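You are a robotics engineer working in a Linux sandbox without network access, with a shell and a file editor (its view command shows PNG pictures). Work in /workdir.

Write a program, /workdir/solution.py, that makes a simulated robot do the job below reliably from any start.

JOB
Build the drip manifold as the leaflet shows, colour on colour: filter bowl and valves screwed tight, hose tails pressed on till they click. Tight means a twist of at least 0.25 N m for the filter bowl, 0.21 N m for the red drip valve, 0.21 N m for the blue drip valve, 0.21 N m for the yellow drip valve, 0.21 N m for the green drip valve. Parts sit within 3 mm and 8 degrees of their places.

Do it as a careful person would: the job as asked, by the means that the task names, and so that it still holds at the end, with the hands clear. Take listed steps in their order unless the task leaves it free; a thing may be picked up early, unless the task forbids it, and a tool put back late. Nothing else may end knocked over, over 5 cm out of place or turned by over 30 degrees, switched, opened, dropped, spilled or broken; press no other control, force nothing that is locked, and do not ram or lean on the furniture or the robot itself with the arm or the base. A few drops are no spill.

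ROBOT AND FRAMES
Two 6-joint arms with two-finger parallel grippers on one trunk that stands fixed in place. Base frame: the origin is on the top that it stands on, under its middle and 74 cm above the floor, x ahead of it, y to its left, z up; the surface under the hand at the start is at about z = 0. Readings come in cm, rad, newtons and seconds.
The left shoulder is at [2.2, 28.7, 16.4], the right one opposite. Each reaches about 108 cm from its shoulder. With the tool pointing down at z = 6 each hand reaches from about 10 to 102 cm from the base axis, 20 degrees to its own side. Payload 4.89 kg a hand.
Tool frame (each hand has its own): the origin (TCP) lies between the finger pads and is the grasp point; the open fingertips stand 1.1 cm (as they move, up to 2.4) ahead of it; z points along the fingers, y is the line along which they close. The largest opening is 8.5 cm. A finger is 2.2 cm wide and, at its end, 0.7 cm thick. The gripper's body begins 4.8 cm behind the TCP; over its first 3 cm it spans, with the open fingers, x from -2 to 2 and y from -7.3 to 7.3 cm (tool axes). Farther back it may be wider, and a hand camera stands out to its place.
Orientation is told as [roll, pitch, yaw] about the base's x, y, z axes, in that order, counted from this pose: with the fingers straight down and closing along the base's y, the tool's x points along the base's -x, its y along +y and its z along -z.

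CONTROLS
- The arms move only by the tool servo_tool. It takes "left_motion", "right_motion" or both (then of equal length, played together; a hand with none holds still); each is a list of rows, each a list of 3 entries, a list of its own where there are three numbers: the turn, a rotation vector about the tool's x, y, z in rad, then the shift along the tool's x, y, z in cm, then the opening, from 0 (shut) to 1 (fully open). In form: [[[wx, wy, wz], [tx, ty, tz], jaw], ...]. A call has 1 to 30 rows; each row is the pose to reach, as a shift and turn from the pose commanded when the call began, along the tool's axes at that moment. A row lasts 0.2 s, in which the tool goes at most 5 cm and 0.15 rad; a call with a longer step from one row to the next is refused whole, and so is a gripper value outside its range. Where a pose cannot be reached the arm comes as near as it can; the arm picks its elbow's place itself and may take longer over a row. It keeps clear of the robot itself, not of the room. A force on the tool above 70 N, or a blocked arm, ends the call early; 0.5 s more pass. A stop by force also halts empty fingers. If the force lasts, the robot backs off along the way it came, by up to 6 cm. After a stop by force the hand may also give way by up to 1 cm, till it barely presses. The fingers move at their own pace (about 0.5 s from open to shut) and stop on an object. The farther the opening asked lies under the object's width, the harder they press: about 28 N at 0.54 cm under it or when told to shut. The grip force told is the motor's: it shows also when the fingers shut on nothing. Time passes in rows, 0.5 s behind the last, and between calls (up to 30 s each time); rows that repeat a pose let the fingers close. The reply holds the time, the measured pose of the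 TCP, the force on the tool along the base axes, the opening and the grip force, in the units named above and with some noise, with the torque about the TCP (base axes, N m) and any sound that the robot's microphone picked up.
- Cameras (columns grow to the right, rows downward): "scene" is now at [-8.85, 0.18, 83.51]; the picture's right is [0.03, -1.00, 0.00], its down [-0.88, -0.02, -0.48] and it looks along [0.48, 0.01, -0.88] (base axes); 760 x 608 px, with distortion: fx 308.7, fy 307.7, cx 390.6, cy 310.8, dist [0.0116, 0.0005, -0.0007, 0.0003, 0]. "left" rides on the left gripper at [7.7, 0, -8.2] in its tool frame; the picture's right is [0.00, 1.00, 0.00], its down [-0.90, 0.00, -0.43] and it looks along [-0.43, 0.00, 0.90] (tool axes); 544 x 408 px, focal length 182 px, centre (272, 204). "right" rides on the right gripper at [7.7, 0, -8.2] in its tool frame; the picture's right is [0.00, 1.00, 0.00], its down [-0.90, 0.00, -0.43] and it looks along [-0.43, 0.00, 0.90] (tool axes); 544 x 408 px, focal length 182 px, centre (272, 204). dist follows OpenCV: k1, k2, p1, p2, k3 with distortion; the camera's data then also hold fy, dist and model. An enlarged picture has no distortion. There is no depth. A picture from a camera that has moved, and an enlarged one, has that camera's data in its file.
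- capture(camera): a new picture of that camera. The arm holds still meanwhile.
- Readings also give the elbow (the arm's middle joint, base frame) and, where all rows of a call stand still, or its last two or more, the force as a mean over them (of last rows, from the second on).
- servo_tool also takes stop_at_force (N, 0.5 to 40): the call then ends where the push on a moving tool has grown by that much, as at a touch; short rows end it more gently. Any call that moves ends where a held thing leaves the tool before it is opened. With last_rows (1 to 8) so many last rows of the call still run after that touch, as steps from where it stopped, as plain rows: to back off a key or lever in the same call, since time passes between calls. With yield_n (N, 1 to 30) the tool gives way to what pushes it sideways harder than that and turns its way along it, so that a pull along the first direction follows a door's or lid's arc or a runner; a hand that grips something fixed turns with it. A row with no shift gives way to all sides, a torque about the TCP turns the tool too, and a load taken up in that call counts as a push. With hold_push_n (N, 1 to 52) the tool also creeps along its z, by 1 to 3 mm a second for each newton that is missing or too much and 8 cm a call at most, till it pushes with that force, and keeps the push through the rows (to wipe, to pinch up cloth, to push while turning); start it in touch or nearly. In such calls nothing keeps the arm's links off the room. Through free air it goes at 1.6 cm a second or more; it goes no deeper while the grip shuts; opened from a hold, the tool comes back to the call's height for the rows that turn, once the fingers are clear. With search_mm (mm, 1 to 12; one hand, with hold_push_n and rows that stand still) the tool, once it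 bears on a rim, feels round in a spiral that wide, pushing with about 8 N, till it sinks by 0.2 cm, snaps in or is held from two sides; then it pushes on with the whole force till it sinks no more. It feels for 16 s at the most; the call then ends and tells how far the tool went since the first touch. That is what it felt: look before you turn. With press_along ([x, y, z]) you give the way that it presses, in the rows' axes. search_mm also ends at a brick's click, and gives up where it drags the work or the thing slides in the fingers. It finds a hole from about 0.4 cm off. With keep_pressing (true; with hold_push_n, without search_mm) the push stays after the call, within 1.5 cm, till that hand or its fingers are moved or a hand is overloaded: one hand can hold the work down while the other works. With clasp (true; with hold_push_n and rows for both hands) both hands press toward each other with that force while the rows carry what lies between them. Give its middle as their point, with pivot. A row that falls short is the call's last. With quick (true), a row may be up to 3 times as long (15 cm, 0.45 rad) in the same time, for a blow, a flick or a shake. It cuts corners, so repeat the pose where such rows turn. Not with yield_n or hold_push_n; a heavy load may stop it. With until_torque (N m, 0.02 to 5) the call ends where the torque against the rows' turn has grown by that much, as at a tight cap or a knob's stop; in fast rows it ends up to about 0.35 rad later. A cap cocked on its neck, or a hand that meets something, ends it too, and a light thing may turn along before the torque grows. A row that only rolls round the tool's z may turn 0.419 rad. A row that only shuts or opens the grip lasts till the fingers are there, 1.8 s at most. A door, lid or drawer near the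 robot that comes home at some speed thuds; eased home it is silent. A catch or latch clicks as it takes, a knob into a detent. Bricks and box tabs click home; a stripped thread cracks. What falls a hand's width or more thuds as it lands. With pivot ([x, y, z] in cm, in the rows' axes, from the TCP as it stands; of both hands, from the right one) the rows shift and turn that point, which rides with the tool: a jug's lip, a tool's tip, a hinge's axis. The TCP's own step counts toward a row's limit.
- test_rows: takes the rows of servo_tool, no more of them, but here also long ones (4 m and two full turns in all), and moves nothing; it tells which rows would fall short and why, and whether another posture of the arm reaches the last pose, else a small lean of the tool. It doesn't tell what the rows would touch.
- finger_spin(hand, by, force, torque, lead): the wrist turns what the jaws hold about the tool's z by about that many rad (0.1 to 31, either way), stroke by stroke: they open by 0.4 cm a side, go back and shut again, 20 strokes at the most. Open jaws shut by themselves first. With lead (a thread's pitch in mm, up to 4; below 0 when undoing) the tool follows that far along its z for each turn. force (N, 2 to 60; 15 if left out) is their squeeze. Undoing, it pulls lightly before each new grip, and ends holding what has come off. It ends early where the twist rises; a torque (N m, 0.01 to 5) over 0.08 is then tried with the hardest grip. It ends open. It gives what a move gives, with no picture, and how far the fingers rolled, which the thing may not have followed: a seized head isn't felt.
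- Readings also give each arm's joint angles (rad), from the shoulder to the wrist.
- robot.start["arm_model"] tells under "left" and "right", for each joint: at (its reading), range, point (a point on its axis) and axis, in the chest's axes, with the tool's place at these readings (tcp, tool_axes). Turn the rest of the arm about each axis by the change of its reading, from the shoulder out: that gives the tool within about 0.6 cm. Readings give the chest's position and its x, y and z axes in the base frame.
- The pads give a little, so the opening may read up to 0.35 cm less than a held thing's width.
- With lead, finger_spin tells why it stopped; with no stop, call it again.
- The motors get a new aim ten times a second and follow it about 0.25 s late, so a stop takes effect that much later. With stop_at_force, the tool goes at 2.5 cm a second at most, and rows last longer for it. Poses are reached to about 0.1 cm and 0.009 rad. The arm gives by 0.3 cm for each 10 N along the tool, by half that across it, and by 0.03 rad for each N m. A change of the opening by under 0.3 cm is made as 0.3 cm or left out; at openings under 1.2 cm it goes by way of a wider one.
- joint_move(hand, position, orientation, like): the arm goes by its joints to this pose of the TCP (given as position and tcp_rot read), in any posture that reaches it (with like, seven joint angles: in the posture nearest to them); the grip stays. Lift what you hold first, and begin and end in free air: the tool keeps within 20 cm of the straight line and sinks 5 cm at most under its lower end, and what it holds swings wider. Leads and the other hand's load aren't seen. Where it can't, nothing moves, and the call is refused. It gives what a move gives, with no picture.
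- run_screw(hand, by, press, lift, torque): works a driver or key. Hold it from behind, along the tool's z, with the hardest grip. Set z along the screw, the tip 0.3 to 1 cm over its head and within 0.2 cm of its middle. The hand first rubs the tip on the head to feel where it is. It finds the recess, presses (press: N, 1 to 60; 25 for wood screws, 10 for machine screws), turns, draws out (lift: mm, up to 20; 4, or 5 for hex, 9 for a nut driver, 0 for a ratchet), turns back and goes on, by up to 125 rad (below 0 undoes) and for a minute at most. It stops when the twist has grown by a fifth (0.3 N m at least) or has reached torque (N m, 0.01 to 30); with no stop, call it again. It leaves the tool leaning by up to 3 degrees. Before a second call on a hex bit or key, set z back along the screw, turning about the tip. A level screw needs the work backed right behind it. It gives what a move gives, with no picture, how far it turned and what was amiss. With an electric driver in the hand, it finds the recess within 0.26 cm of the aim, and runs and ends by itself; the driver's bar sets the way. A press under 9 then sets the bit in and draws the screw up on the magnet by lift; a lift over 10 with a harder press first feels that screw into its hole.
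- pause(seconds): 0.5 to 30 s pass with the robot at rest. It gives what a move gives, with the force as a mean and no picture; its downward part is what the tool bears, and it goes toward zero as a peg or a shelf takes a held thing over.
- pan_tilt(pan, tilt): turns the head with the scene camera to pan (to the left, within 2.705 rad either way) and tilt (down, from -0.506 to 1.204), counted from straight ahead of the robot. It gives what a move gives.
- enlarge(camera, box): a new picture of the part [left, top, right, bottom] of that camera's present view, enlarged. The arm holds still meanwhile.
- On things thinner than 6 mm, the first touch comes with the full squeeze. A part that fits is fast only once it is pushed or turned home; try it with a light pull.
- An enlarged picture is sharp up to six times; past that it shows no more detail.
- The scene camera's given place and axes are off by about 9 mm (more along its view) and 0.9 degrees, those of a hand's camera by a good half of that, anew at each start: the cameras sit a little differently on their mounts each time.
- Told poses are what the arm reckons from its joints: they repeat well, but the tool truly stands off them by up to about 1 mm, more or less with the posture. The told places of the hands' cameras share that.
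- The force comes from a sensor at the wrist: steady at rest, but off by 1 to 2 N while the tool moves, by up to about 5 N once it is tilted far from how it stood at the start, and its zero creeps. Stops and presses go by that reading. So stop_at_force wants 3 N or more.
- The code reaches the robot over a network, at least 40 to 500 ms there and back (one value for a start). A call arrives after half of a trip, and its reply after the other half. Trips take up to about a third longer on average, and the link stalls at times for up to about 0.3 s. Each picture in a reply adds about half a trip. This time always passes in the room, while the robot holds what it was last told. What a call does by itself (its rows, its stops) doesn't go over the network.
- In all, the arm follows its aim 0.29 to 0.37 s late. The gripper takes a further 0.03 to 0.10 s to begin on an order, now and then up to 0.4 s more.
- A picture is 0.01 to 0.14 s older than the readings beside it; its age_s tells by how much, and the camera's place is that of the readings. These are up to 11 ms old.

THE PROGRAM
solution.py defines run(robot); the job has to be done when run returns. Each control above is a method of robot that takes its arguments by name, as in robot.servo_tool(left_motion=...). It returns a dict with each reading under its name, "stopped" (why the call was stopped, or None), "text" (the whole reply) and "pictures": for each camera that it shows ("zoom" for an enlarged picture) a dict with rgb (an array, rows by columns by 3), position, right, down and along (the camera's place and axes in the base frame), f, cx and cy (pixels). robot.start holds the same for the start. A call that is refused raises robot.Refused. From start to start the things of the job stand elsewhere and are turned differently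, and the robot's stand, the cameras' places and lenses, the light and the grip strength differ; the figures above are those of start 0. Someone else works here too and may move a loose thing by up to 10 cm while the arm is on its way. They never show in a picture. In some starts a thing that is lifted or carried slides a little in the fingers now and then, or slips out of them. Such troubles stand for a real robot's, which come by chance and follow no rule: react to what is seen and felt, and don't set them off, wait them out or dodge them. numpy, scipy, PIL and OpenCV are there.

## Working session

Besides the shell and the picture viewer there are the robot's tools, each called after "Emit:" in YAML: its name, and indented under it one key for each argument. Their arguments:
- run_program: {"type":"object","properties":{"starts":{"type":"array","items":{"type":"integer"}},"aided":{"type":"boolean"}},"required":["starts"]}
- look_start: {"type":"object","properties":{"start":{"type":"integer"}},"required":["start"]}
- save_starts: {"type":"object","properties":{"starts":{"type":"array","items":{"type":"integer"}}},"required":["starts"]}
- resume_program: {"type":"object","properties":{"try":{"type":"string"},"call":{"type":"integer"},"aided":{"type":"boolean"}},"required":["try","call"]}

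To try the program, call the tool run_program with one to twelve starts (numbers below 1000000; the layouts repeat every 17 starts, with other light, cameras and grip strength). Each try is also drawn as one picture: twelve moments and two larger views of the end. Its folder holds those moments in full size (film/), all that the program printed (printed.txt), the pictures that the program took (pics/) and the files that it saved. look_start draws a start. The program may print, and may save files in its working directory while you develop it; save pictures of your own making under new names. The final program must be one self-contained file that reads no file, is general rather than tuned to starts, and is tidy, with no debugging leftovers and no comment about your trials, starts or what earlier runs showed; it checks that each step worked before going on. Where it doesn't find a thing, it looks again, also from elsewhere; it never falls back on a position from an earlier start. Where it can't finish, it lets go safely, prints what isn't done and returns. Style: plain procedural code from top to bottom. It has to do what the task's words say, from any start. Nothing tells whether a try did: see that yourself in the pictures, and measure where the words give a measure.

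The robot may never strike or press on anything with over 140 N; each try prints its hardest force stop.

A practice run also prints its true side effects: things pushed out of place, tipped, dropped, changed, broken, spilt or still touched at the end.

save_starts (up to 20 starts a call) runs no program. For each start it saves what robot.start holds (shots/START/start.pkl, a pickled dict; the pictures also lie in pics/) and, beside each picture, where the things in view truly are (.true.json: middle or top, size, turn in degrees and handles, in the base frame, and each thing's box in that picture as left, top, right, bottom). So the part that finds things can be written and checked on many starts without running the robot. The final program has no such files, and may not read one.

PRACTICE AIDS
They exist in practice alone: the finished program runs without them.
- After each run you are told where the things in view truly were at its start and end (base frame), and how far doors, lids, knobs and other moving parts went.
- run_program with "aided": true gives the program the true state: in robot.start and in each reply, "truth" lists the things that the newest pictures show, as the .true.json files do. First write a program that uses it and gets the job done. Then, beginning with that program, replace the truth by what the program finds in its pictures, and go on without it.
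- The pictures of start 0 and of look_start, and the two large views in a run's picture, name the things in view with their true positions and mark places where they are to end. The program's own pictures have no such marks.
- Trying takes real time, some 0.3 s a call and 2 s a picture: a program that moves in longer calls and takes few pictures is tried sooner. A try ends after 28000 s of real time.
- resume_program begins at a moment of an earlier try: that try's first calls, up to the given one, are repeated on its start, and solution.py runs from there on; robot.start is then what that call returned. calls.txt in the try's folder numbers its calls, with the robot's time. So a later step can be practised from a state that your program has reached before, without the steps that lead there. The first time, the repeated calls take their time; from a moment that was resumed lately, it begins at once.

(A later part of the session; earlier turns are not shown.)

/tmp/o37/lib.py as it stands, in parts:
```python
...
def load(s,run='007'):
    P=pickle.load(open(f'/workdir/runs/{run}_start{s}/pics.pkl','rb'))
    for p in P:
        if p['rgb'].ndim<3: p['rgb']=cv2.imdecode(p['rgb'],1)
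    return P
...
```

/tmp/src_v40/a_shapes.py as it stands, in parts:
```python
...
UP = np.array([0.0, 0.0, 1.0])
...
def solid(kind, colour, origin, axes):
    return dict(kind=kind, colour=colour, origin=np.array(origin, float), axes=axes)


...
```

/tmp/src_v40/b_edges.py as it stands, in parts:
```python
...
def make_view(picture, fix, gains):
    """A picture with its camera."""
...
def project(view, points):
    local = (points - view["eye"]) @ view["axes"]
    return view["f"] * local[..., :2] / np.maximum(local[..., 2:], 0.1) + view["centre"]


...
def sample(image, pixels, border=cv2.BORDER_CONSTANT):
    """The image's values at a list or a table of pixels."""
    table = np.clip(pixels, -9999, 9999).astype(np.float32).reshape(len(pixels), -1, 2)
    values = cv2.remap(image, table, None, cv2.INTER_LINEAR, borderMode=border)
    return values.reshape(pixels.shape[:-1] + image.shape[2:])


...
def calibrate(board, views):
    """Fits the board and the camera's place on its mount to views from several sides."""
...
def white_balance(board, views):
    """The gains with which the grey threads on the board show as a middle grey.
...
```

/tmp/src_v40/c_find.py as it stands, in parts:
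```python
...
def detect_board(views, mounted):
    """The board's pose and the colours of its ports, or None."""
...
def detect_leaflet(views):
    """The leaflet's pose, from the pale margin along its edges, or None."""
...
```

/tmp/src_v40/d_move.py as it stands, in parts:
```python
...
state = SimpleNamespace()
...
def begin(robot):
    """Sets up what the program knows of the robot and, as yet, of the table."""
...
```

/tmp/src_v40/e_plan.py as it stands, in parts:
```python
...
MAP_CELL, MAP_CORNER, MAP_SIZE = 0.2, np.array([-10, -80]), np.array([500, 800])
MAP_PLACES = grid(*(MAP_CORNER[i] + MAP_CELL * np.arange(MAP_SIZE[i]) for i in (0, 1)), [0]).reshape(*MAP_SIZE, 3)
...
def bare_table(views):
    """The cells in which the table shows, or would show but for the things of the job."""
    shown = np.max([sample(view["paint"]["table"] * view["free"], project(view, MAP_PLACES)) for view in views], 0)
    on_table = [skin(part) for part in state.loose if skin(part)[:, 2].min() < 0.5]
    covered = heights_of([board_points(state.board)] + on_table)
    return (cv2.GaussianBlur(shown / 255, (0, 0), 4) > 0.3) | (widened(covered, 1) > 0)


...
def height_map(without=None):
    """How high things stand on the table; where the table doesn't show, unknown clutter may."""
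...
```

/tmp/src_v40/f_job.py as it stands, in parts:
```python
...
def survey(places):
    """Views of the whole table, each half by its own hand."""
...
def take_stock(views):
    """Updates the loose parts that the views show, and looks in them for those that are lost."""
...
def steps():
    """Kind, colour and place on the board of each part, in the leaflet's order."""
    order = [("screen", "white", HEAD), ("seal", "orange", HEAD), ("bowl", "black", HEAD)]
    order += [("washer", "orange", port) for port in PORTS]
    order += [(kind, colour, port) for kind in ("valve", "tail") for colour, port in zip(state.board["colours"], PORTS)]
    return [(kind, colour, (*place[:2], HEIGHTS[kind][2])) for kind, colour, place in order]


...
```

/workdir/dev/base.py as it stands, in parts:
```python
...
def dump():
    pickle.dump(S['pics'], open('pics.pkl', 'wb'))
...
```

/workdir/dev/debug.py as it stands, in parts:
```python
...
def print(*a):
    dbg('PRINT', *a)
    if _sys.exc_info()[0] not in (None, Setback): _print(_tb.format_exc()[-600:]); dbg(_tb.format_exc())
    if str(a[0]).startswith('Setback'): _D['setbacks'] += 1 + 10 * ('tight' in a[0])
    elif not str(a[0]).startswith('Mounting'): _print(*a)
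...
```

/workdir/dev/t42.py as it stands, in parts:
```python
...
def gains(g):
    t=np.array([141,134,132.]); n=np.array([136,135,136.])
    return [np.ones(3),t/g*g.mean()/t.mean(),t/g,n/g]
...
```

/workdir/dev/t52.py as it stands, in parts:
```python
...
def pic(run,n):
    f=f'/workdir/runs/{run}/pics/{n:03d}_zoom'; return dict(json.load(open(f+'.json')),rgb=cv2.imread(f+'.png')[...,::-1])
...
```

View /workdir/runs/042_start401/film.png

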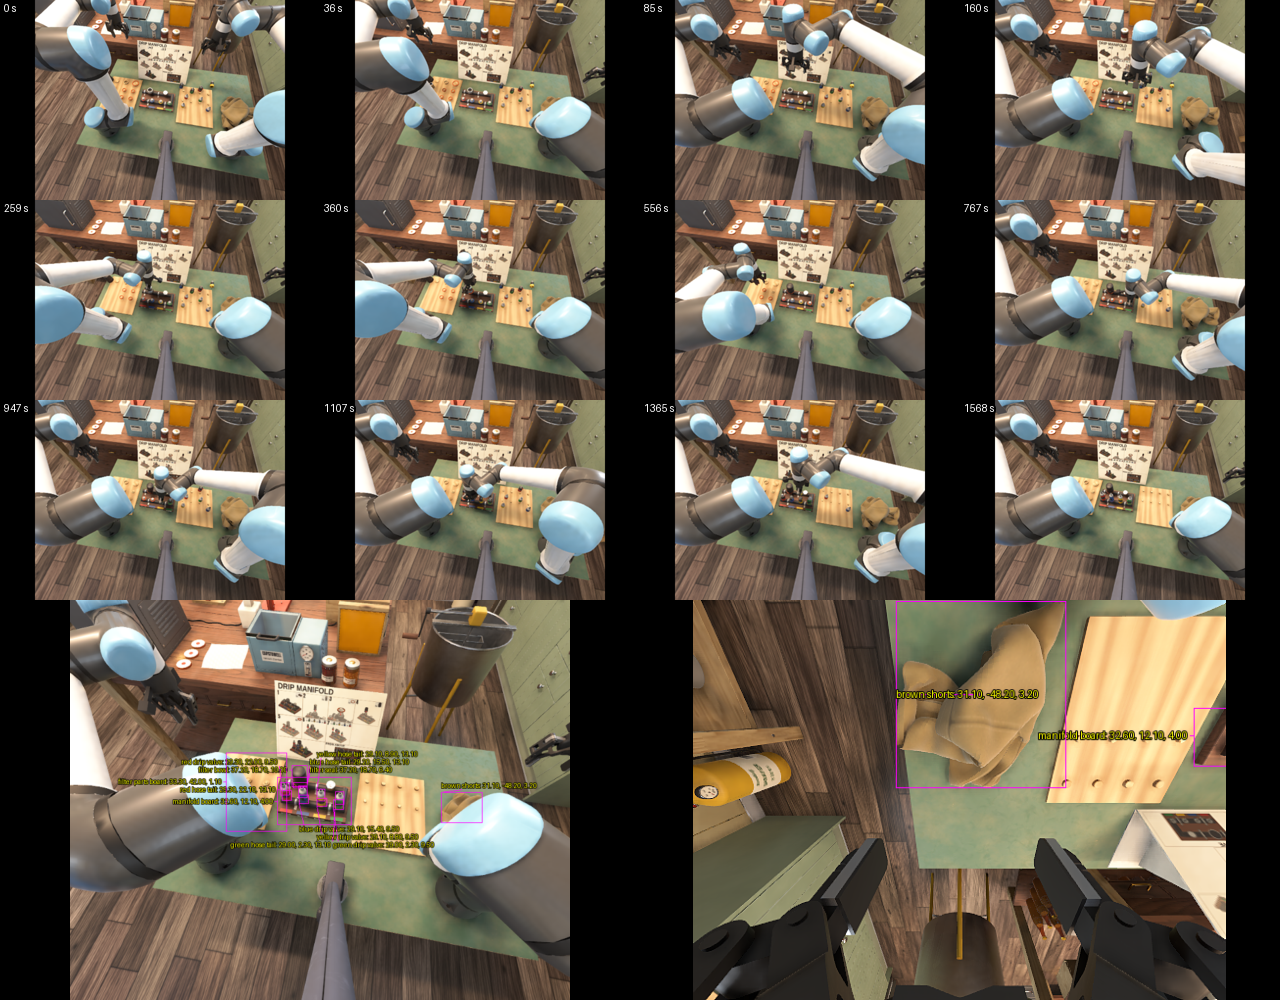

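Emit:
run_program:
  starts: [412,413,414,415,416,434,452,470,488,506]

```text
start 412: the program ran to its end; ended at 1446 s after 938 calls; force stops 0; side effects: none; picture: runs/043_start412/film.png
truly, at the start (base frame, cm): manifold board middle [32.3, 3.2, 4.0], turned -90.0 degrees; filter seal middle [44.8, 23.5, 1.9], turned -90.0 degrees; filter screen middle [41.6, 36.1, 3.7], turned 14.0 degrees; valve washer middle [36.8, 31.0, 1.9], turned -90.0 degrees; valve washer middle [36.8, 23.5, 1.9], turned -90.0 degrees; valve washer middle [29.8, 31.0, 1.9], turned -90.0 degrees; valve washer middle [29.8, 23.5, 1.9], turned -90.0 degrees; filter bowl middle [49.6, 46.8, 3.9], turned -15.0 degrees; red drip valve middle [38.3, -39.1, 3.8], turned 103.0 degrees; red hose tail middle [28.7, -26.5, 3.4], turned 116.0 degrees; blue drip valve middle [46.5, -2.2, 2.9], turned -163.0 degrees; blue hose tail middle [37.4, -33.0, 3.4], turned -75.0 degrees; yellow drip valve middle [56.6, -39.0, 1.4], turned 58.0 degrees; yellow hose tail middle [38.6, -20.7, 3.4], turned -172.0 degrees; green drip valve middle [44.7, -24.6, 3.8], turned -90.0 degrees; green hose tail middle [55.8, -23.8, 1.3], turned -41.0 degrees
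truly, at the end (base frame, cm): manifold board middle [32.1, 2.0, 4.0], turned -88.0 degrees; filter seal middle [36.5, 8.8, 6.4], turned -79.0 degrees; filter screen middle [36.5, 8.7, 9.0], turned 92.0 degrees; valve washer middle [29.1, -8.0, 6.4], turned 180.0 degrees; valve washer middle [28.7, 5.1, 6.4], turned 14.0 degrees; valve washer middle [28.9, -1.4, 6.4], turned 180.0 degrees; valve washer middle [28.5, 11.7, 6.4], turned 77.0 degrees; filter bowl middle [36.5, 8.7, 10.0], turned 36.0 degrees; red drip valve middle [28.4, 11.9, 9.5], turned -176.0 degrees; red hose tail middle [28.4, 11.8, 13.1], turned -151.0 degrees; blue drip valve middle [28.7, 5.3, 9.5], turned 161.0 degrees; blue hose tail middle [28.6, 5.2, 13.1], turned 17.0 degrees; yellow drip valve middle [28.8, -1.5, 9.5], turned -5.0 degrees; yellow hose tail middle [28.8, -1.4, 13.1], turned 84.0 degrees; green drip valve middle [29.0, -7.9, 9.5], turned 172.0 degrees; green hose tail middle [29.0, -8.0, 13.1], turned -115.0 degrees
Mounting the white screen.
Mounting the orange seal.
Mounting the black bowl.
Mounting the orange washer.
Mounting the orange washer.
Mounting the orange washer.
Mounting the orange washer.
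Mounting the green valve.
Mounting the yellow valve.
Mounting the blue valve.
Mounting the red valve.
Mounting the green tail.
Mounting the yellow tail.
Mounting the blue tail.
Mounting the red tail.
The manifold is built.

start 413: the program ran to its end; ended at 766 s after 518 calls; force stops 0; side effects: drip valve yellow is still touched; picture: runs/043_start413/film.png
truly, at the start (base frame, cm): manifold board middle [39.2, 12.8, 4.0], turned -83.0 degrees; filter seal middle [44.8, 33.5, 1.9], turned -90.0 degrees; filter screen middle [37.2, 47.2, 3.7], turned 79.0 degrees; valve washer middle [36.8, 41.0, 1.9], turned -90.0 degrees; valve washer middle [36.8, 33.5, 1.9], turned -90.0 degrees; valve washer middle [29.8, 41.0, 1.9], turned -90.0 degrees; valve washer middle [29.8, 33.5, 1.9], turned -90.0 degrees; filter bowl middle [37.9, 54.8, 4.3], turned -132.0 degrees; red drip valve middle [31.3, -22.9, 3.8], turned 74.0 degrees; red hose tail middle [34.0, -11.8, 3.4], turned -100.0 degrees; blue drip valve middle [44.7, -7.8, 3.8], turned -90.0 degrees; blue hose tail middle [44.1, -18.8, 3.4], turned -90.0 degrees; yellow drip valve middle [41.4, -34.9, 1.4], turned 6.0 degrees; yellow hose tail middle [37.1, -6.8, 3.4], turned -63.0 degrees; green drip valve middle [54.7, -17.8, 1.7], turned 107.0 degrees; green hose tail middle [33.0, -36.5, 1.6], turned -179.0 degrees
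truly, at the end (base frame, cm): manifold board middle [39.0, 12.8, 4.0], turned -84.0 degrees; filter seal middle [42.9, 19.8, 6.4], turned 96.0 degrees; filter screen middle [42.8, 19.8, 9.0], turned 129.0 degrees; valve washer middle [34.6, 22.3, 6.4], turned 21.0 degrees; valve washer middle [35.2, 15.7, 6.4], turned -39.0 degrees; valve washer middle [36.6, 2.6, 6.4], turned 156.0 degrees; valve washer middle [35.9, 9.1, 6.4], turned 171.0 degrees; filter bowl middle [42.8, 19.8, 10.0], turned -88.0 degrees; red drip valve middle [31.3, -22.9, 3.8], turned 74.0 degrees; red hose tail middle [34.0, -11.8, 3.4], turned -100.0 degrees; blue drip valve middle [44.7, -7.8, 3.8], turned -90.0 degrees; blue hose tail middle [44.1, -18.8, 3.4], turned -90.0 degrees; yellow drip valve middle [41.5, -35.1, 4.4], turned 11.0 degrees; yellow hose tail middle [37.1, -6.8, 3.4], turned -63.0 degrees; green drip valve middle [36.6, 2.5, 9.5], turned 13.0 degrees; green hose tail middle [33.0, -36.5, 1.6], turned -179.0 degrees
Mounting the white screen.
Mounting the orange seal.
Mounting the black bowl.
Mounting the orange washer.
Mounting the orange washer.
Mounting the orange washer.
Mounting the orange washer.
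Mounting the green valve.
Mounting the yellow valve.
Setback: there is no room to set it down
Setback: there is no room to set it down
Setback: there is no room to set it down
Setback: there is no room to set it down
Setback: there is no room to set it down
Setback: there is no room to set it down
Setback: there is no room to set it down
Setback: there is no room to set it down
Setback: there is no room to set it down
Setback: there is no room to set it down
Not done: yellow valve, blue valve, red valve, green tail, yellow tail, blue tail, red tail.

start 414: the program ran to its end; ended at 1508 s after 961 calls; force stops 0; side effects: none; picture: runs/043_start414/film.png
truly, at the start (base frame, cm): manifold board middle [32.5, 12.7, 4.0], turned -91.0 degrees; filter seal middle [44.0, 34.0, 1.9], turned -89.0 degrees; filter screen middle [51.3, 42.6, 2.8], turned -19.0 degrees; valve washer middle [35.9, 41.3, 1.9], turned -89.0 degrees; valve washer middle [36.0, 33.8, 1.9], turned -89.0 degrees; valve washer middle [28.9, 41.2, 1.9], turned -89.0 degrees; valve washer middle [29.0, 33.7, 1.9], turned -89.0 degrees; filter bowl middle [32.3, 54.9, 4.3], turned 140.0 degrees; red drip valve middle [46.5, -11.0, 3.8], turned 16.0 degrees; red hose tail middle [41.4, -15.6, 3.4], turned 12.0 degrees; blue drip valve middle [45.9, 0.9, 2.9], turned -49.0 degrees; blue hose tail middle [34.5, -35.8, 1.5], turned -10.0 degrees; yellow drip valve middle [55.9, -19.5, 1.4], turned 62.0 degrees; yellow hose tail middle [29.0, -16.1, 3.4], turned -33.0 degrees; green drip valve middle [59.0, -11.3, 1.4], turned 42.0 degrees; green hose tail middle [41.9, -23.9, 3.4], turned 109.0 degrees
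truly, at the end (base frame, cm): manifold board middle [31.6, 13.4, 4.0], turned -91.0 degrees; filter seal middle [36.2, 19.8, 6.4], turned -89.0 degrees; filter screen middle [36.3, 19.8, 9.0], turned 55.0 degrees; valve washer middle [28.2, 16.8, 6.4], turned -61.0 degrees; valve washer middle [27.9, 3.6, 6.4], turned 164.0 degrees; valve washer middle [28.1, 10.2, 6.4], turned 165.0 degrees; valve washer middle [28.4, 23.3, 6.4], turned 29.0 degrees; filter bowl middle [36.3, 19.9, 10.0], turned 175.0 degrees; red drip valve middle [28.5, 23.3, 9.5], turned 50.0 degrees; red hose tail middle [28.4, 23.3, 13.1], turned 87.0 degrees; blue drip valve middle [28.2, 16.7, 9.5], turned -30.0 degrees; blue hose tail middle [28.2, 16.8, 13.1], turned -78.0 degrees; yellow drip valve middle [28.1, 10.2, 9.5], turned 163.0 degrees; yellow hose tail middle [28.1, 10.2, 13.1], turned -151.0 degrees; green drip valve middle [27.9, 3.5, 9.5], turned 9.0 degrees; green hose tail middle [27.9, 3.6, 13.1], turned 3.0 degrees
Mounting the white screen.
Mounting the orange seal.
Mounting the black bowl.
Mounting the orange washer.
Mounting the orange washer.
Mounting the orange washer.
Mounting the orange washer.
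Mounting the green valve.
Mounting the yellow valve.
Mounting the blue valve.
Mounting the red valve.
Mounting the green tail.
Mounting the yellow tail.
Mounting the blue tail.
Mounting the red tail.
The manifold is built.

start 415: the program ran to its end; ended at 649 s after 409 calls; force stops 0; side effects: none; picture: runs/043_start415/film.png
truly, at the start (base frame, cm): manifold board middle [32.3, 2.0, 4.0], turned -90.0 degrees; filter seal middle [44.8, 23.5, 1.9], turned -90.0 degrees; filter screen middle [48.8, 33.3, 3.7], turned 30.0 degrees; valve washer middle [36.8, 31.0, 1.9], turned -90.0 degrees; valve washer middle [36.8, 23.5, 1.9], turned -90.0 degrees; valve washer middle [29.8, 31.0, 1.9], turned -90.0 degrees; valve washer middle [29.8, 23.5, 1.9], turned -90.0 degrees; filter bowl middle [38.0, 41.0, 4.3], turned -55.0 degrees; red drip valve middle [54.2, -24.3, 1.4], turned 81.0 degrees; red hose tail middle [38.3, -24.2, 3.4], turned 39.0 degrees; blue drip valve middle [47.8, -6.0, 2.9], turned -148.0 degrees; blue hose tail middle [55.4, -37.8, 1.3], turned 96.0 degrees; yellow drip valve middle [30.9, -36.8, 3.8], turned 10.0 degrees; yellow hose tail middle [29.2, -16.7, 3.4], turned -2.0 degrees; green drip valve middle [38.8, -36.6, 3.8], turned 65.0 degrees; green hose tail middle [37.6, -31.2, 3.4], turned 44.0 degrees
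truly, at the end (base frame, cm): manifold board middle [32.3, 1.9, 4.0], turned -91.0 degrees; filter seal middle [37.0, 8.4, 6.4], turned -78.0 degrees; filter screen middle [37.1, 8.4, 9.0], turned 119.0 degrees; valve washer middle [28.7, -1.3, 6.4], turned 178.0 degrees; valve washer middle [28.7, -7.9, 6.4], turned -166.0 degrees; valve washer middle [33.8, 8.8, 2.3], turned -97.0 degrees; valve washer middle [29.8, 23.5, 1.9], turned -90.0 degrees; filter bowl middle [37.1, 8.4, 10.0], turned 9.0 degrees; red drip valve middle [54.2, -24.3, 1.4], turned 81.0 degrees; red hose tail middle [38.3, -24.2, 3.4], turned 39.0 degrees; blue drip valve middle [47.8, -6.0, 2.9], turned -148.0 degrees; blue hose tail middle [55.4, -37.8, 1.3], turned 96.0 degrees; yellow drip valve middle [30.9, -36.8, 3.8], turned 10.0 degrees; yellow hose tail middle [29.2, -16.7, 3.4], turned -2.0 degrees; green drip valve middle [38.8, -36.6, 3.8], turned 65.0 degrees; green hose tail middle [37.6, -31.2, 3.4], turned 44.0 degrees
Mounting the white screen.
Mounting the orange seal.
Mounting the black bowl.
Mounting the orange washer.
Mounting the orange washer.
Mounting the orange washer.
Setback: it slipped out of the fingers
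Setback: there is no room to grip it
Setback: there is no room to grip it
Setback: there is no room to grip it
Setback: there is no room to grip it
Setback: there is no room to grip it
Setback: there is no room to grip it
Not done: orange washer, orange washer, green valve, yellow valve, blue valve, red valve, green tail, yellow tail, blue tail, red tail.

start 416: the program ran to its end; ended at 1941 s after 1154 calls; force stops 0; side effects: none; picture: runs/043_start416/film.png
truly, at the start (base frame, cm): manifold board middle [32.3, 12.0, 4.0], turned -90.0 degrees; filter seal middle [44.8, 33.5, 1.9], turned -90.0 degrees; filter screen middle [49.1, 40.4, 3.7], turned 151.0 degrees; valve washer middle [36.8, 41.0, 1.9], turned -90.0 degrees; valve washer middle [36.8, 33.5, 1.9], turned -90.0 degrees; valve washer middle [29.8, 41.0, 1.9], turned -90.0 degrees; valve washer middle [29.8, 33.5, 1.9], turned -90.0 degrees; red drip valve middle [41.9, -22.6, 3.8], turned -173.0 degrees; red hose tail middle [28.6, -12.9, 3.4], turned -59.0 degrees; blue drip valve middle [47.9, -6.8, 3.8], turned 39.0 degrees; blue hose tail middle [55.1, -22.9, 1.5], turned 84.0 degrees; yellow drip valve middle [50.5, -37.7, 1.4], turned -36.0 degrees; yellow hose tail middle [39.1, -5.5, 3.4], turned 34.0 degrees; green drip valve middle [42.2, -17.2, 3.8], turned -122.0 degrees; green hose tail middle [35.8, -37.0, 1.4], turned 18.0 degrees; jar sealer switch middle [89.5, 26.0, 15.8], turned to -0.0 degrees (shut 0.0, open 50.0)
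truly, at the end (base frame, cm): manifold board middle [31.8, 10.6, 4.0], turned -90.0 degrees; filter seal middle [36.3, 17.3, 6.4], turned -77.0 degrees; filter screen middle [36.4, 17.2, 9.0], turned -135.0 degrees; valve washer middle [28.5, 0.7, 6.4], turned 166.0 degrees; valve washer middle [28.4, 13.9, 6.4], turned -44.0 degrees; valve washer middle [28.4, 20.5, 6.4], turned 83.0 degrees; filter bowl middle [36.4, 17.3, 10.0], turned -170.0 degrees; red drip valve middle [28.3, 20.6, 9.5], turned -139.0 degrees; red hose tail middle [28.4, 20.5, 13.1], turned 1.0 degrees; blue drip valve middle [28.5, 14.0, 9.5], turned 124.0 degrees; blue hose tail middle [28.4, 13.9, 13.1], turned -154.0 degrees; yellow drip valve middle [28.4, 7.4, 9.5], turned -175.0 degrees; yellow hose tail middle [28.5, 7.3, 13.1], turned -162.0 degrees; green drip valve middle [28.5, 0.8, 9.5], turned -175.0 degrees; green hose tail middle [28.5, 0.7, 13.1], turned 161.0 degrees; brown shorts middle [31.1, -48.2, 3.2], its own corners (two of the hem, then the upper outer ends) [[26.8, -44.3, 0.1], [28.8, -55.0, 0.1], [31.6, -56.1, 2.3], [22.5, -45.0, 0.1]], the middle of its top edge [32.4, -56.2, 5.1], 21% lying open
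truly, parts that move: jar sealer switch turns from 0 (shut) to 50 (open) degrees: -0 at the start, -0 to -0 on the way, -0 at the end
Mounting the white screen.
Mounting the orange seal.
Mounting the black bowl.
Mounting the orange washer.
Mounting the orange washer.
Setback: it slipped out of the fingers
Setback: the fingers missed it
Mounting the orange washer.
Mounting the orange washer.
Mounting the green valve.
Mounting the yellow valve.
Mounting the blue valve.
Mounting the red valve.
Mounting the green tail.
Mounting the yellow tail.
Mounting the blue tail.
Mounting the red tail.
The manifold is built.

start 434: the program ran to its end; ended at 1620 s after 920 calls; force stops 0; side effects: none; picture: runs/043_start434/film.png
truly, at the start (base frame, cm): manifold board middle [32.3, 2.0, 4.0], turned -90.0 degrees; filter seal middle [44.8, 23.5, 1.9], turned -90.0 degrees; filter screen middle [31.2, 42.5, 3.7], turned -108.0 degrees; valve washer middle [36.8, 31.0, 1.9], turned -90.0 degrees; valve washer middle [36.8, 23.5, 1.9], turned -90.0 degrees; valve washer middle [29.8, 31.0, 1.9], turned -90.0 degrees; valve washer middle [29.8, 23.5, 1.9], turned -90.0 degrees; filter bowl middle [46.1, 46.7, 4.1], turned 12.0 degrees; red drip valve middle [42.6, -29.8, 3.8], turned -146.0 degrees; red hose tail middle [37.1, -26.5, 3.4], turned 77.0 degrees; blue drip valve middle [47.8, -18.7, 3.8], turned 116.0 degrees; blue hose tail middle [30.5, -27.9, 3.4], turned 126.0 degrees; yellow drip valve middle [46.9, -40.7, 3.8], turned 88.0 degrees; yellow hose tail middle [34.2, -20.8, 3.4], turned 29.0 degrees; green drip valve middle [34.3, -33.5, 3.8], turned 103.0 degrees; green hose tail middle [56.5, -26.6, 2.5], turned -100.0 degrees
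truly, at the end (base frame, cm): manifold board middle [32.0, 2.3, 4.0], turned -90.0 degrees; filter seal middle [36.6, 9.0, 6.4], turned -80.0 degrees; filter screen middle [36.6, 8.9, 9.0], turned -53.0 degrees; valve washer middle [28.6, 5.7, 6.4], turned -47.0 degrees; valve washer middle [28.5, -7.5, 6.4], turned -167.0 degrees; valve washer middle [28.7, 12.2, 6.4], turned 44.0 degrees; filter bowl middle [36.7, 8.9, 10.0], turned 16.0 degrees; red drip valve middle [28.7, 12.2, 9.5], turned 9.0 degrees; red hose tail middle [28.7, 12.3, 13.1], turned 166.0 degrees; blue drip valve middle [28.7, 5.7, 9.5], turned 150.0 degrees; blue hose tail middle [28.6, 5.7, 13.1], turned -145.0 degrees; yellow drip valve middle [28.6, -1.0, 9.5], turned 4.0 degrees; yellow hose tail middle [28.6, -0.9, 13.1], turned -47.0 degrees; green drip valve middle [28.5, -7.6, 9.5], turned 2.0 degrees; green hose tail middle [28.5, -7.5, 13.1], turned 136.0 degrees; brown shorts middle [31.1, -58.2, 3.2], its own corners (two of the hem, then the upper outer ends) [[26.8, -54.3, 0.1], [28.8, -65.0, 0.1], [31.6, -66.1, 2.3], [22.5, -55.0, 0.1]], the middle of its top edge [32.4, -66.2, 5.1], 21% lying open
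Mounting the white screen.
Mounting the orange seal.
Mounting the black bowl.
Mounting the orange washer.
Mounting the orange washer.
Mounting the orange washer.
Mounting the orange washer.
Mounting the green valve.
Mounting the yellow valve.
Mounting the blue valve.
Mounting the red valve.
Mounting the green tail.
Mounting the yellow tail.
Mounting the blue tail.
Mounting the red tail.
The manifold is built.

start 452: the program ran to its end; ended at 1474 s after 862 calls; force stops 0; side effects: none; picture: runs/043_start452/film.png
truly, at the start (base frame, cm): manifold board middle [32.3, 12.0, 4.0], turned -90.0 degrees; filter seal middle [44.8, 33.5, 1.9], turned -90.0 degrees; filter screen middle [37.9, 50.9, 3.7], turned -78.0 degrees; valve washer middle [36.8, 41.0, 1.9], turned -90.0 degrees; valve washer middle [36.8, 33.5, 1.9], turned -90.0 degrees; valve washer middle [29.8, 41.0, 1.9], turned -90.0 degrees; valve washer middle [29.8, 33.5, 1.9], turned -90.0 degrees; filter bowl middle [44.8, 56.9, 4.0], turned 109.0 degrees; red drip valve middle [47.8, -21.3, 3.8], turned -7.0 degrees; red hose tail middle [38.6, -10.4, 3.4], turned -8.0 degrees; blue drip valve middle [48.2, -5.4, 3.8], turned -107.0 degrees; blue hose tail middle [30.5, -27.7, 3.4], turned -171.0 degrees; yellow drip valve middle [55.5, -31.3, 1.7], turned 85.0 degrees; yellow hose tail middle [30.5, -8.4, 3.4], turned -21.0 degrees; green drip valve middle [44.7, -14.6, 3.8], turned -90.0 degrees; green hose tail middle [38.0, -21.8, 3.4], turned -66.0 degrees
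truly, at the end (base frame, cm): manifold board middle [32.2, 11.5, 4.0], turned -92.0 degrees; filter seal middle [36.9, 17.9, 6.4], turned -90.0 degrees; filter screen middle [36.9, 17.9, 9.0], turned -33.0 degrees; valve washer middle [28.5, 1.7, 6.4], turned 161.0 degrees; valve washer middle [28.7, 8.2, 6.4], turned 158.0 degrees; valve washer middle [29.1, 21.4, 6.4], turned 12.0 degrees; filter bowl middle [37.0, 17.9, 10.0], turned 124.0 degrees; red drip valve middle [29.1, 21.4, 9.5], turned 27.0 degrees; red hose tail middle [29.1, 21.4, 13.1], turned 48.0 degrees; blue drip valve middle [28.8, 14.8, 9.5], turned -45.0 degrees; blue hose tail middle [28.9, 14.9, 13.1], turned -81.0 degrees; yellow drip valve middle [28.7, 8.2, 9.5], turned -4.0 degrees; yellow hose tail middle [28.7, 8.3, 13.1], turned -142.0 degrees; green drip valve middle [28.5, 1.7, 9.5], turned -178.0 degrees; green hose tail middle [28.5, 1.7, 13.1], turned -172.0 degrees; brown shorts middle [31.1, -48.2, 3.2], its own corners (two of the hem, then the upper outer ends) [[26.8, -44.3, 0.1], [28.8, -55.0, 0.1], [31.6, -56.1, 2.3], [22.5, -45.0, 0.1]], the middle of its top edge [32.4, -56.2, 5.1], 21% lying open
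Mounting the white screen.
Mounting the orange seal.
Mounting the black bowl.
Mounting the orange washer.
Mounting the orange washer.
Mounting the orange washer.
Mounting the orange washer.
Mounting the green valve.
Mounting the yellow valve.
Mounting the blue valve.
Mounting the red valve.
Mounting the green tail.
Mounting the yellow tail.
Mounting the blue tail.
Mounting the red tail.
The manifold is built.

start 470: the program ran to its end; ended at 1444 s after 888 calls; force stops 0; side effects: none; picture: runs/043_start470/film.png
truly, at the start (base frame, cm): manifold board middle [32.3, 2.0, 4.0], turned -90.0 degrees; filter seal middle [44.8, 23.5, 1.9], turned -90.0 degrees; filter screen middle [42.0, 33.8, 3.7], turned 101.0 degrees; valve washer middle [36.8, 31.0, 1.9], turned -90.0 degrees; valve washer middle [36.8, 23.5, 1.9], turned -90.0 degrees; valve washer middle [29.8, 31.0, 1.9], turned -90.0 degrees; valve washer middle [29.8, 23.5, 1.9], turned -90.0 degrees; filter bowl middle [45.8, 47.3, 4.0], turned 91.0 degrees; red drip valve middle [32.4, -32.2, 3.8], turned -13.0 degrees; red hose tail middle [29.9, -25.3, 3.4], turned 105.0 degrees; blue drip valve middle [47.7, -9.7, 2.9], turned 174.0 degrees; blue hose tail middle [46.5, -21.3, 3.4], turned -1.0 degrees; yellow drip valve middle [46.5, -40.3, 3.8], turned -157.0 degrees; yellow hose tail middle [29.8, -18.7, 3.4], turned -68.0 degrees; green drip valve middle [54.9, -27.5, 1.5], turned -105.0 degrees; green hose tail middle [38.0, -28.4, 3.4], turned 180.0 degrees
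truly, at the end (base frame, cm): manifold board middle [32.2, 1.8, 4.0], turned -89.0 degrees; filter seal middle [36.7, 8.5, 6.4], turned -80.0 degrees; filter screen middle [36.7, 8.4, 9.0], turned -169.0 degrees; valve washer middle [29.0, -8.1, 6.4], turned -179.0 degrees; valve washer middle [28.9, -1.5, 6.4], turned -166.0 degrees; valve washer middle [28.8, 11.7, 6.4], turned 45.0 degrees; filter bowl middle [36.8, 8.4, 10.0], turned 129.0 degrees; red drip valve middle [28.8, 11.6, 9.5], turned 24.0 degrees; red hose tail middle [28.7, 11.7, 13.1], turned -180.0 degrees; blue drip valve middle [28.9, 5.1, 9.5], turned 132.0 degrees; blue hose tail middle [28.8, 5.1, 13.1], turned 76.0 degrees; yellow drip valve middle [28.9, -1.5, 9.5], turned 152.0 degrees; yellow hose tail middle [28.9, -1.5, 13.1], turned 158.0 degrees; green drip valve middle [28.9, -8.2, 9.5], turned -14.0 degrees; green hose tail middle [28.9, -8.1, 13.1], turned 91.0 degrees; brown shorts middle [31.1, -58.2, 3.2], its own corners (two of the hem, then the upper outer ends) [[26.8, -54.3, 0.1], [28.8, -65.0, 0.1], [31.6, -66.1, 2.3], [22.5, -55.0, 0.1]], the middle of its top edge [32.4, -66.2, 5.1], 21% lying open
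Mounting the white screen.
Mounting the orange seal.
Mounting the black bowl.
Mounting the orange washer.
Mounting the orange washer.
Mounting the orange washer.
Mounting the orange washer.
Mounting the green valve.
Mounting the yellow valve.
Mounting the blue valve.
Mounting the red valve.
Mounting the green tail.
Mounting the yellow tail.
Mounting the blue tail.
Mounting the red tail.
The manifold is built.

start 488: the program ran to its end; ended at 1659 s after 1006 calls; force stops 0; side effects: none; picture: runs/043_start488/film.png
truly, at the start (base frame, cm): manifold board middle [32.4, 3.0, 4.0], turned -89.0 degrees; filter seal middle [44.8, 23.5, 1.9], turned -90.0 degrees; filter screen middle [51.3, 43.0, 2.8], turned 41.0 degrees; valve washer middle [36.8, 31.0, 1.9], turned -90.0 degrees; valve washer middle [36.8, 23.5, 1.9], turned -90.0 degrees; valve washer middle [29.8, 31.0, 1.9], turned -90.0 degrees; valve washer middle [29.8, 23.5, 1.9], turned -90.0 degrees; filter bowl middle [51.7, 35.4, 3.9], turned -72.0 degrees; red drip valve middle [32.9, -29.2, 3.8], turned 145.0 degrees; red hose tail middle [30.2, -17.8, 3.4], turned 108.0 degrees; blue drip valve middle [43.7, -8.5, 1.4], turned 157.0 degrees; blue hose tail middle [32.4, -41.4, 3.4], turned -45.0 degrees; yellow drip valve middle [44.7, -47.5, 1.4], turned 24.0 degrees; yellow hose tail middle [41.1, -19.6, 3.4], turned 170.0 degrees; green drip valve middle [37.8, -39.4, 3.8], turned -17.0 degrees; green hose tail middle [39.5, -28.3, 3.4], turned -149.0 degrees
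truly, at the end (base frame, cm): manifold board middle [32.7, 2.6, 4.0], turned -89.0 degrees; filter seal middle [37.1, 9.3, 6.4], turned -78.0 degrees; filter screen middle [37.1, 9.3, 9.0], turned 73.0 degrees; valve washer middle [29.5, -7.4, 6.4], turned 179.0 degrees; valve washer middle [29.1, 12.4, 6.4], turned 29.0 degrees; filter bowl middle [37.2, 9.3, 10.0], turned 11.0 degrees; red drip valve middle [29.1, 12.5, 9.5], turned -150.0 degrees; red hose tail middle [29.1, 12.4, 13.1], turned 168.0 degrees; blue drip valve middle [29.3, 5.9, 9.5], turned 136.0 degrees; blue hose tail middle [29.2, 5.8, 13.1], turned 76.0 degrees; yellow drip valve middle [29.4, -0.7, 9.5], turned 150.0 degrees; yellow hose tail middle [29.4, -0.8, 13.1], turned 67.0 degrees; green drip valve middle [29.5, -7.3, 9.5], turned -177.0 degrees; green hose tail middle [29.5, -7.4, 13.1], turned 122.0 degrees; brown shorts middle [31.1, -58.2, 3.2], its own corners (two of the hem, then the upper outer ends) [[26.8, -54.3, 0.1], [28.8, -65.0, 0.1], [31.6, -66.1, 2.3], [22.5, -55.0, 0.1]], the middle of its top edge [32.5, -66.2, 5.1], 21% lying open; filter parts board middle [33.3, 32.0, 1.1], turned -90.0 degrees
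Mounting the white screen.
Mounting the orange seal.
Mounting the black bowl.
Mounting the orange washer.
Mounting the orange washer.
Mounting the orange washer.
Mounting the orange washer.
Mounting the green valve.
Mounting the yellow valve.
Mounting the blue valve.
Mounting the red valve.
Mounting the green tail.
Mounting the yellow tail.
Mounting the blue tail.
Mounting the red tail.
The manifold is built.

start 506: the program ran to its end; ended at 992 s after 604 calls; force stops 0; side effects: drip valve blue is still touched; picture: runs/043_start506/film.png
truly, at the start (base frame, cm): manifold board middle [32.3, 2.0, 4.0], turned -90.0 degrees; filter seal middle [43.9, 23.6, 1.9], turned -91.0 degrees; filter screen middle [32.3, 39.0, 3.7], turned 175.0 degrees; valve washer middle [36.1, 31.3, 1.9], turned -91.0 degrees; valve washer middle [35.9, 23.8, 1.9], turned -91.0 degrees; valve washer middle [29.1, 31.5, 1.9], turned -91.0 degrees; valve washer middle [28.9, 24.0, 1.9], turned -91.0 degrees; filter bowl middle [50.9, 38.6, 4.0], turned 68.0 degrees; red drip valve middle [38.8, -31.5, 3.8], turned 84.0 degrees; red hose tail middle [40.5, -16.8, 3.4], turned 100.0 degrees; blue drip valve middle [46.5, -9.3, 1.4], turned -130.0 degrees; blue hose tail middle [37.9, -46.5, 1.4], turned 4.0 degrees; yellow drip valve middle [55.9, -41.2, 1.4], turned 114.0 degrees; yellow hose tail middle [29.9, -15.2, 3.4], turned -4.0 degrees; green drip valve middle [55.3, -30.9, 1.5], turned -123.0 degrees; green hose tail middle [32.1, -31.2, 3.4], turned -169.0 degrees
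truly, at the end (base frame, cm): manifold board middle [32.2, 1.0, 4.0], turned -90.0 degrees; filter seal middle [36.7, 7.6, 6.4], turned -82.0 degrees; valve washer middle [28.7, -9.0, 6.4], turned 177.0 degrees; valve washer middle [28.7, -2.3, 6.4], turned -167.0 degrees; valve washer middle [28.7, 4.3, 6.4], turned 87.0 degrees; valve washer middle [28.8, 10.8, 6.4], turned 43.0 degrees; filter bowl middle [36.8, 7.5, 10.0], turned 128.0 degrees; red drip valve middle [38.8, -31.5, 3.8], turned 84.0 degrees; red hose tail middle [40.5, -16.8, 3.4], turned 100.0 degrees; blue drip valve middle [46.2, -9.2, 4.4], turned -127.0 degrees; blue hose tail middle [37.9, -46.5, 1.4], turned 4.0 degrees; yellow drip valve middle [28.7, -2.4, 9.5], turned -32.0 degrees; yellow hose tail middle [29.9, -15.2, 3.4], turned -4.0 degrees; green drip valve middle [28.7, -9.0, 9.5], turned 3.0 degrees; green hose tail middle [32.1, -31.2, 3.4], turned -169.0 degrees; manifold leaflet middle [61.5, 5.9, 13.3], turned -89.0 degrees
Mounting the white screen.
Mounting the orange seal.
Mounting the black bowl.
Mounting the orange washer.
Mounting the orange washer.
Mounting the orange washer.
Mounting the orange washer.
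Mounting the green valve.
Mounting the yellow valve.
Mounting the blue valve.
Setback: there is no room to set it down
Setback: there is no room to set it down
Setback: there is no room to set it down
Setback: there is no room to set it down
Setback: there is no room to set it down
Setback: there is no room to set it down
Setback: there is no room to set it down
Setback: there is no room to set it down
Setback: there is no room to set it down
Setback: there is no room to set it down
Not done: blue valve, red valve, green tail, yellow tail, blue tail, red tail.
```

```bash
cd /workdir/dev; cat > t56.py <<'E'
from t52 import *
from multiprocessing import Pool
start=pickle.load(open('/workdir/shots/0/start.pkl','rb'))
def work(s):
    r=f'043_start{s}'; d='/workdir/runs/'+r; ns=sorted(int(os.path.basename(f).split('_')[0]) for f in glob.glob(d+'/pics/*_zoom.png')); begin(SimpleNamespace(start=start))
    for h,j in (('left',12),('right',15)):
        W=[make_view(pic(r,n),np.zeros(6)) for n in ns[j:j+3]]
        state.board,state.fixes[h],sup=calibrate(detect_board(W[-1:],[]) or state.board,W); state.gains[h]=white_balance(state.board,W)
    H=['right']*6+['left']*6; V=[make_view(pic(r,n),state.fixes[h],state.gains[h]) for n,h in zip(ns,H)]
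    state.leaflet=detect_leaflet(V); state.loose=[dict(solid(k_,c,-50*UP,np.eye(3)),likeness=0) for k_,c,_ in steps()]
    take_stock(V); state.bare=bare_table(V); print(s,state.gains,state.bare.sum()*.04)
    pickle.dump({a:b for a,b in vars(state).items() if a not in('robot','readings')},open(d+'/survey.pkl','wb'))
    top=np.zeros((*MAP_SIZE,3),np.uint8)
    for v in V:
        im=sample(v['rgb'],project(v,MAP_PLACES)); m=im.sum(2)>0; top[m]=np.clip(im[m],0,255)
    h=np.uint8(np.clip(height_map()*25,0,255))
    return np.hstack([top[...,::-1],np.dstack([h]*3)])[::-1,::-1]
if __name__=='__main__':
    with Pool(2) as p: cv2.imwrite('/tmp/bare.png',np.vstack(p.map(work,[413,506])))
E
time timeout 100 python t56.py; for s in 413 506; do tail -n 16 ../runs/043_start$s/calls.txt | cut -c1-200; done
```

```text
506 {'left': array([0.823, 0.868, 0.901]), 'right': array([0.974, 1.002, 1.013])} 4468.400000000001
413 {'left': array([1.056, 1.114, 1.144]), 'right': array([1.107, 1.163, 1.22 ])} 4445.88
503 750.0 s pause
504 750.1 s enlarge
505 752.0 s pause
506 752.1 s enlarge
507 754.0 s pause
508 754.1 s enlarge
509 756.1 s pause
510 756.2 s enlarge
511 758.1 s pause
512 758.2 s enlarge
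513 760.1 s pause
514 761.7 s pause
515 761.8 s enlarge
516 763.7 s pause
517 765.3 s pause
518 765.4 s enlarge
589 975.1 s pause
590 975.3 s enlarge
591 977.3 s pause
592 977.5 s enlarge
593 979.5 s pause
594 979.7 s enlarge
595 981.7 s pause
596 981.9 s enlarge
597 983.9 s pause
598 984.0 s enlarge
599 986.0 s pause
600 987.7 s pause
601 987.9 s enlarge
602 989.9 s pause
603 991.6 s pause
604 991.8 s enlarge
real	0m11.190s
user	0m20.232s
sys	0m0.280s
```

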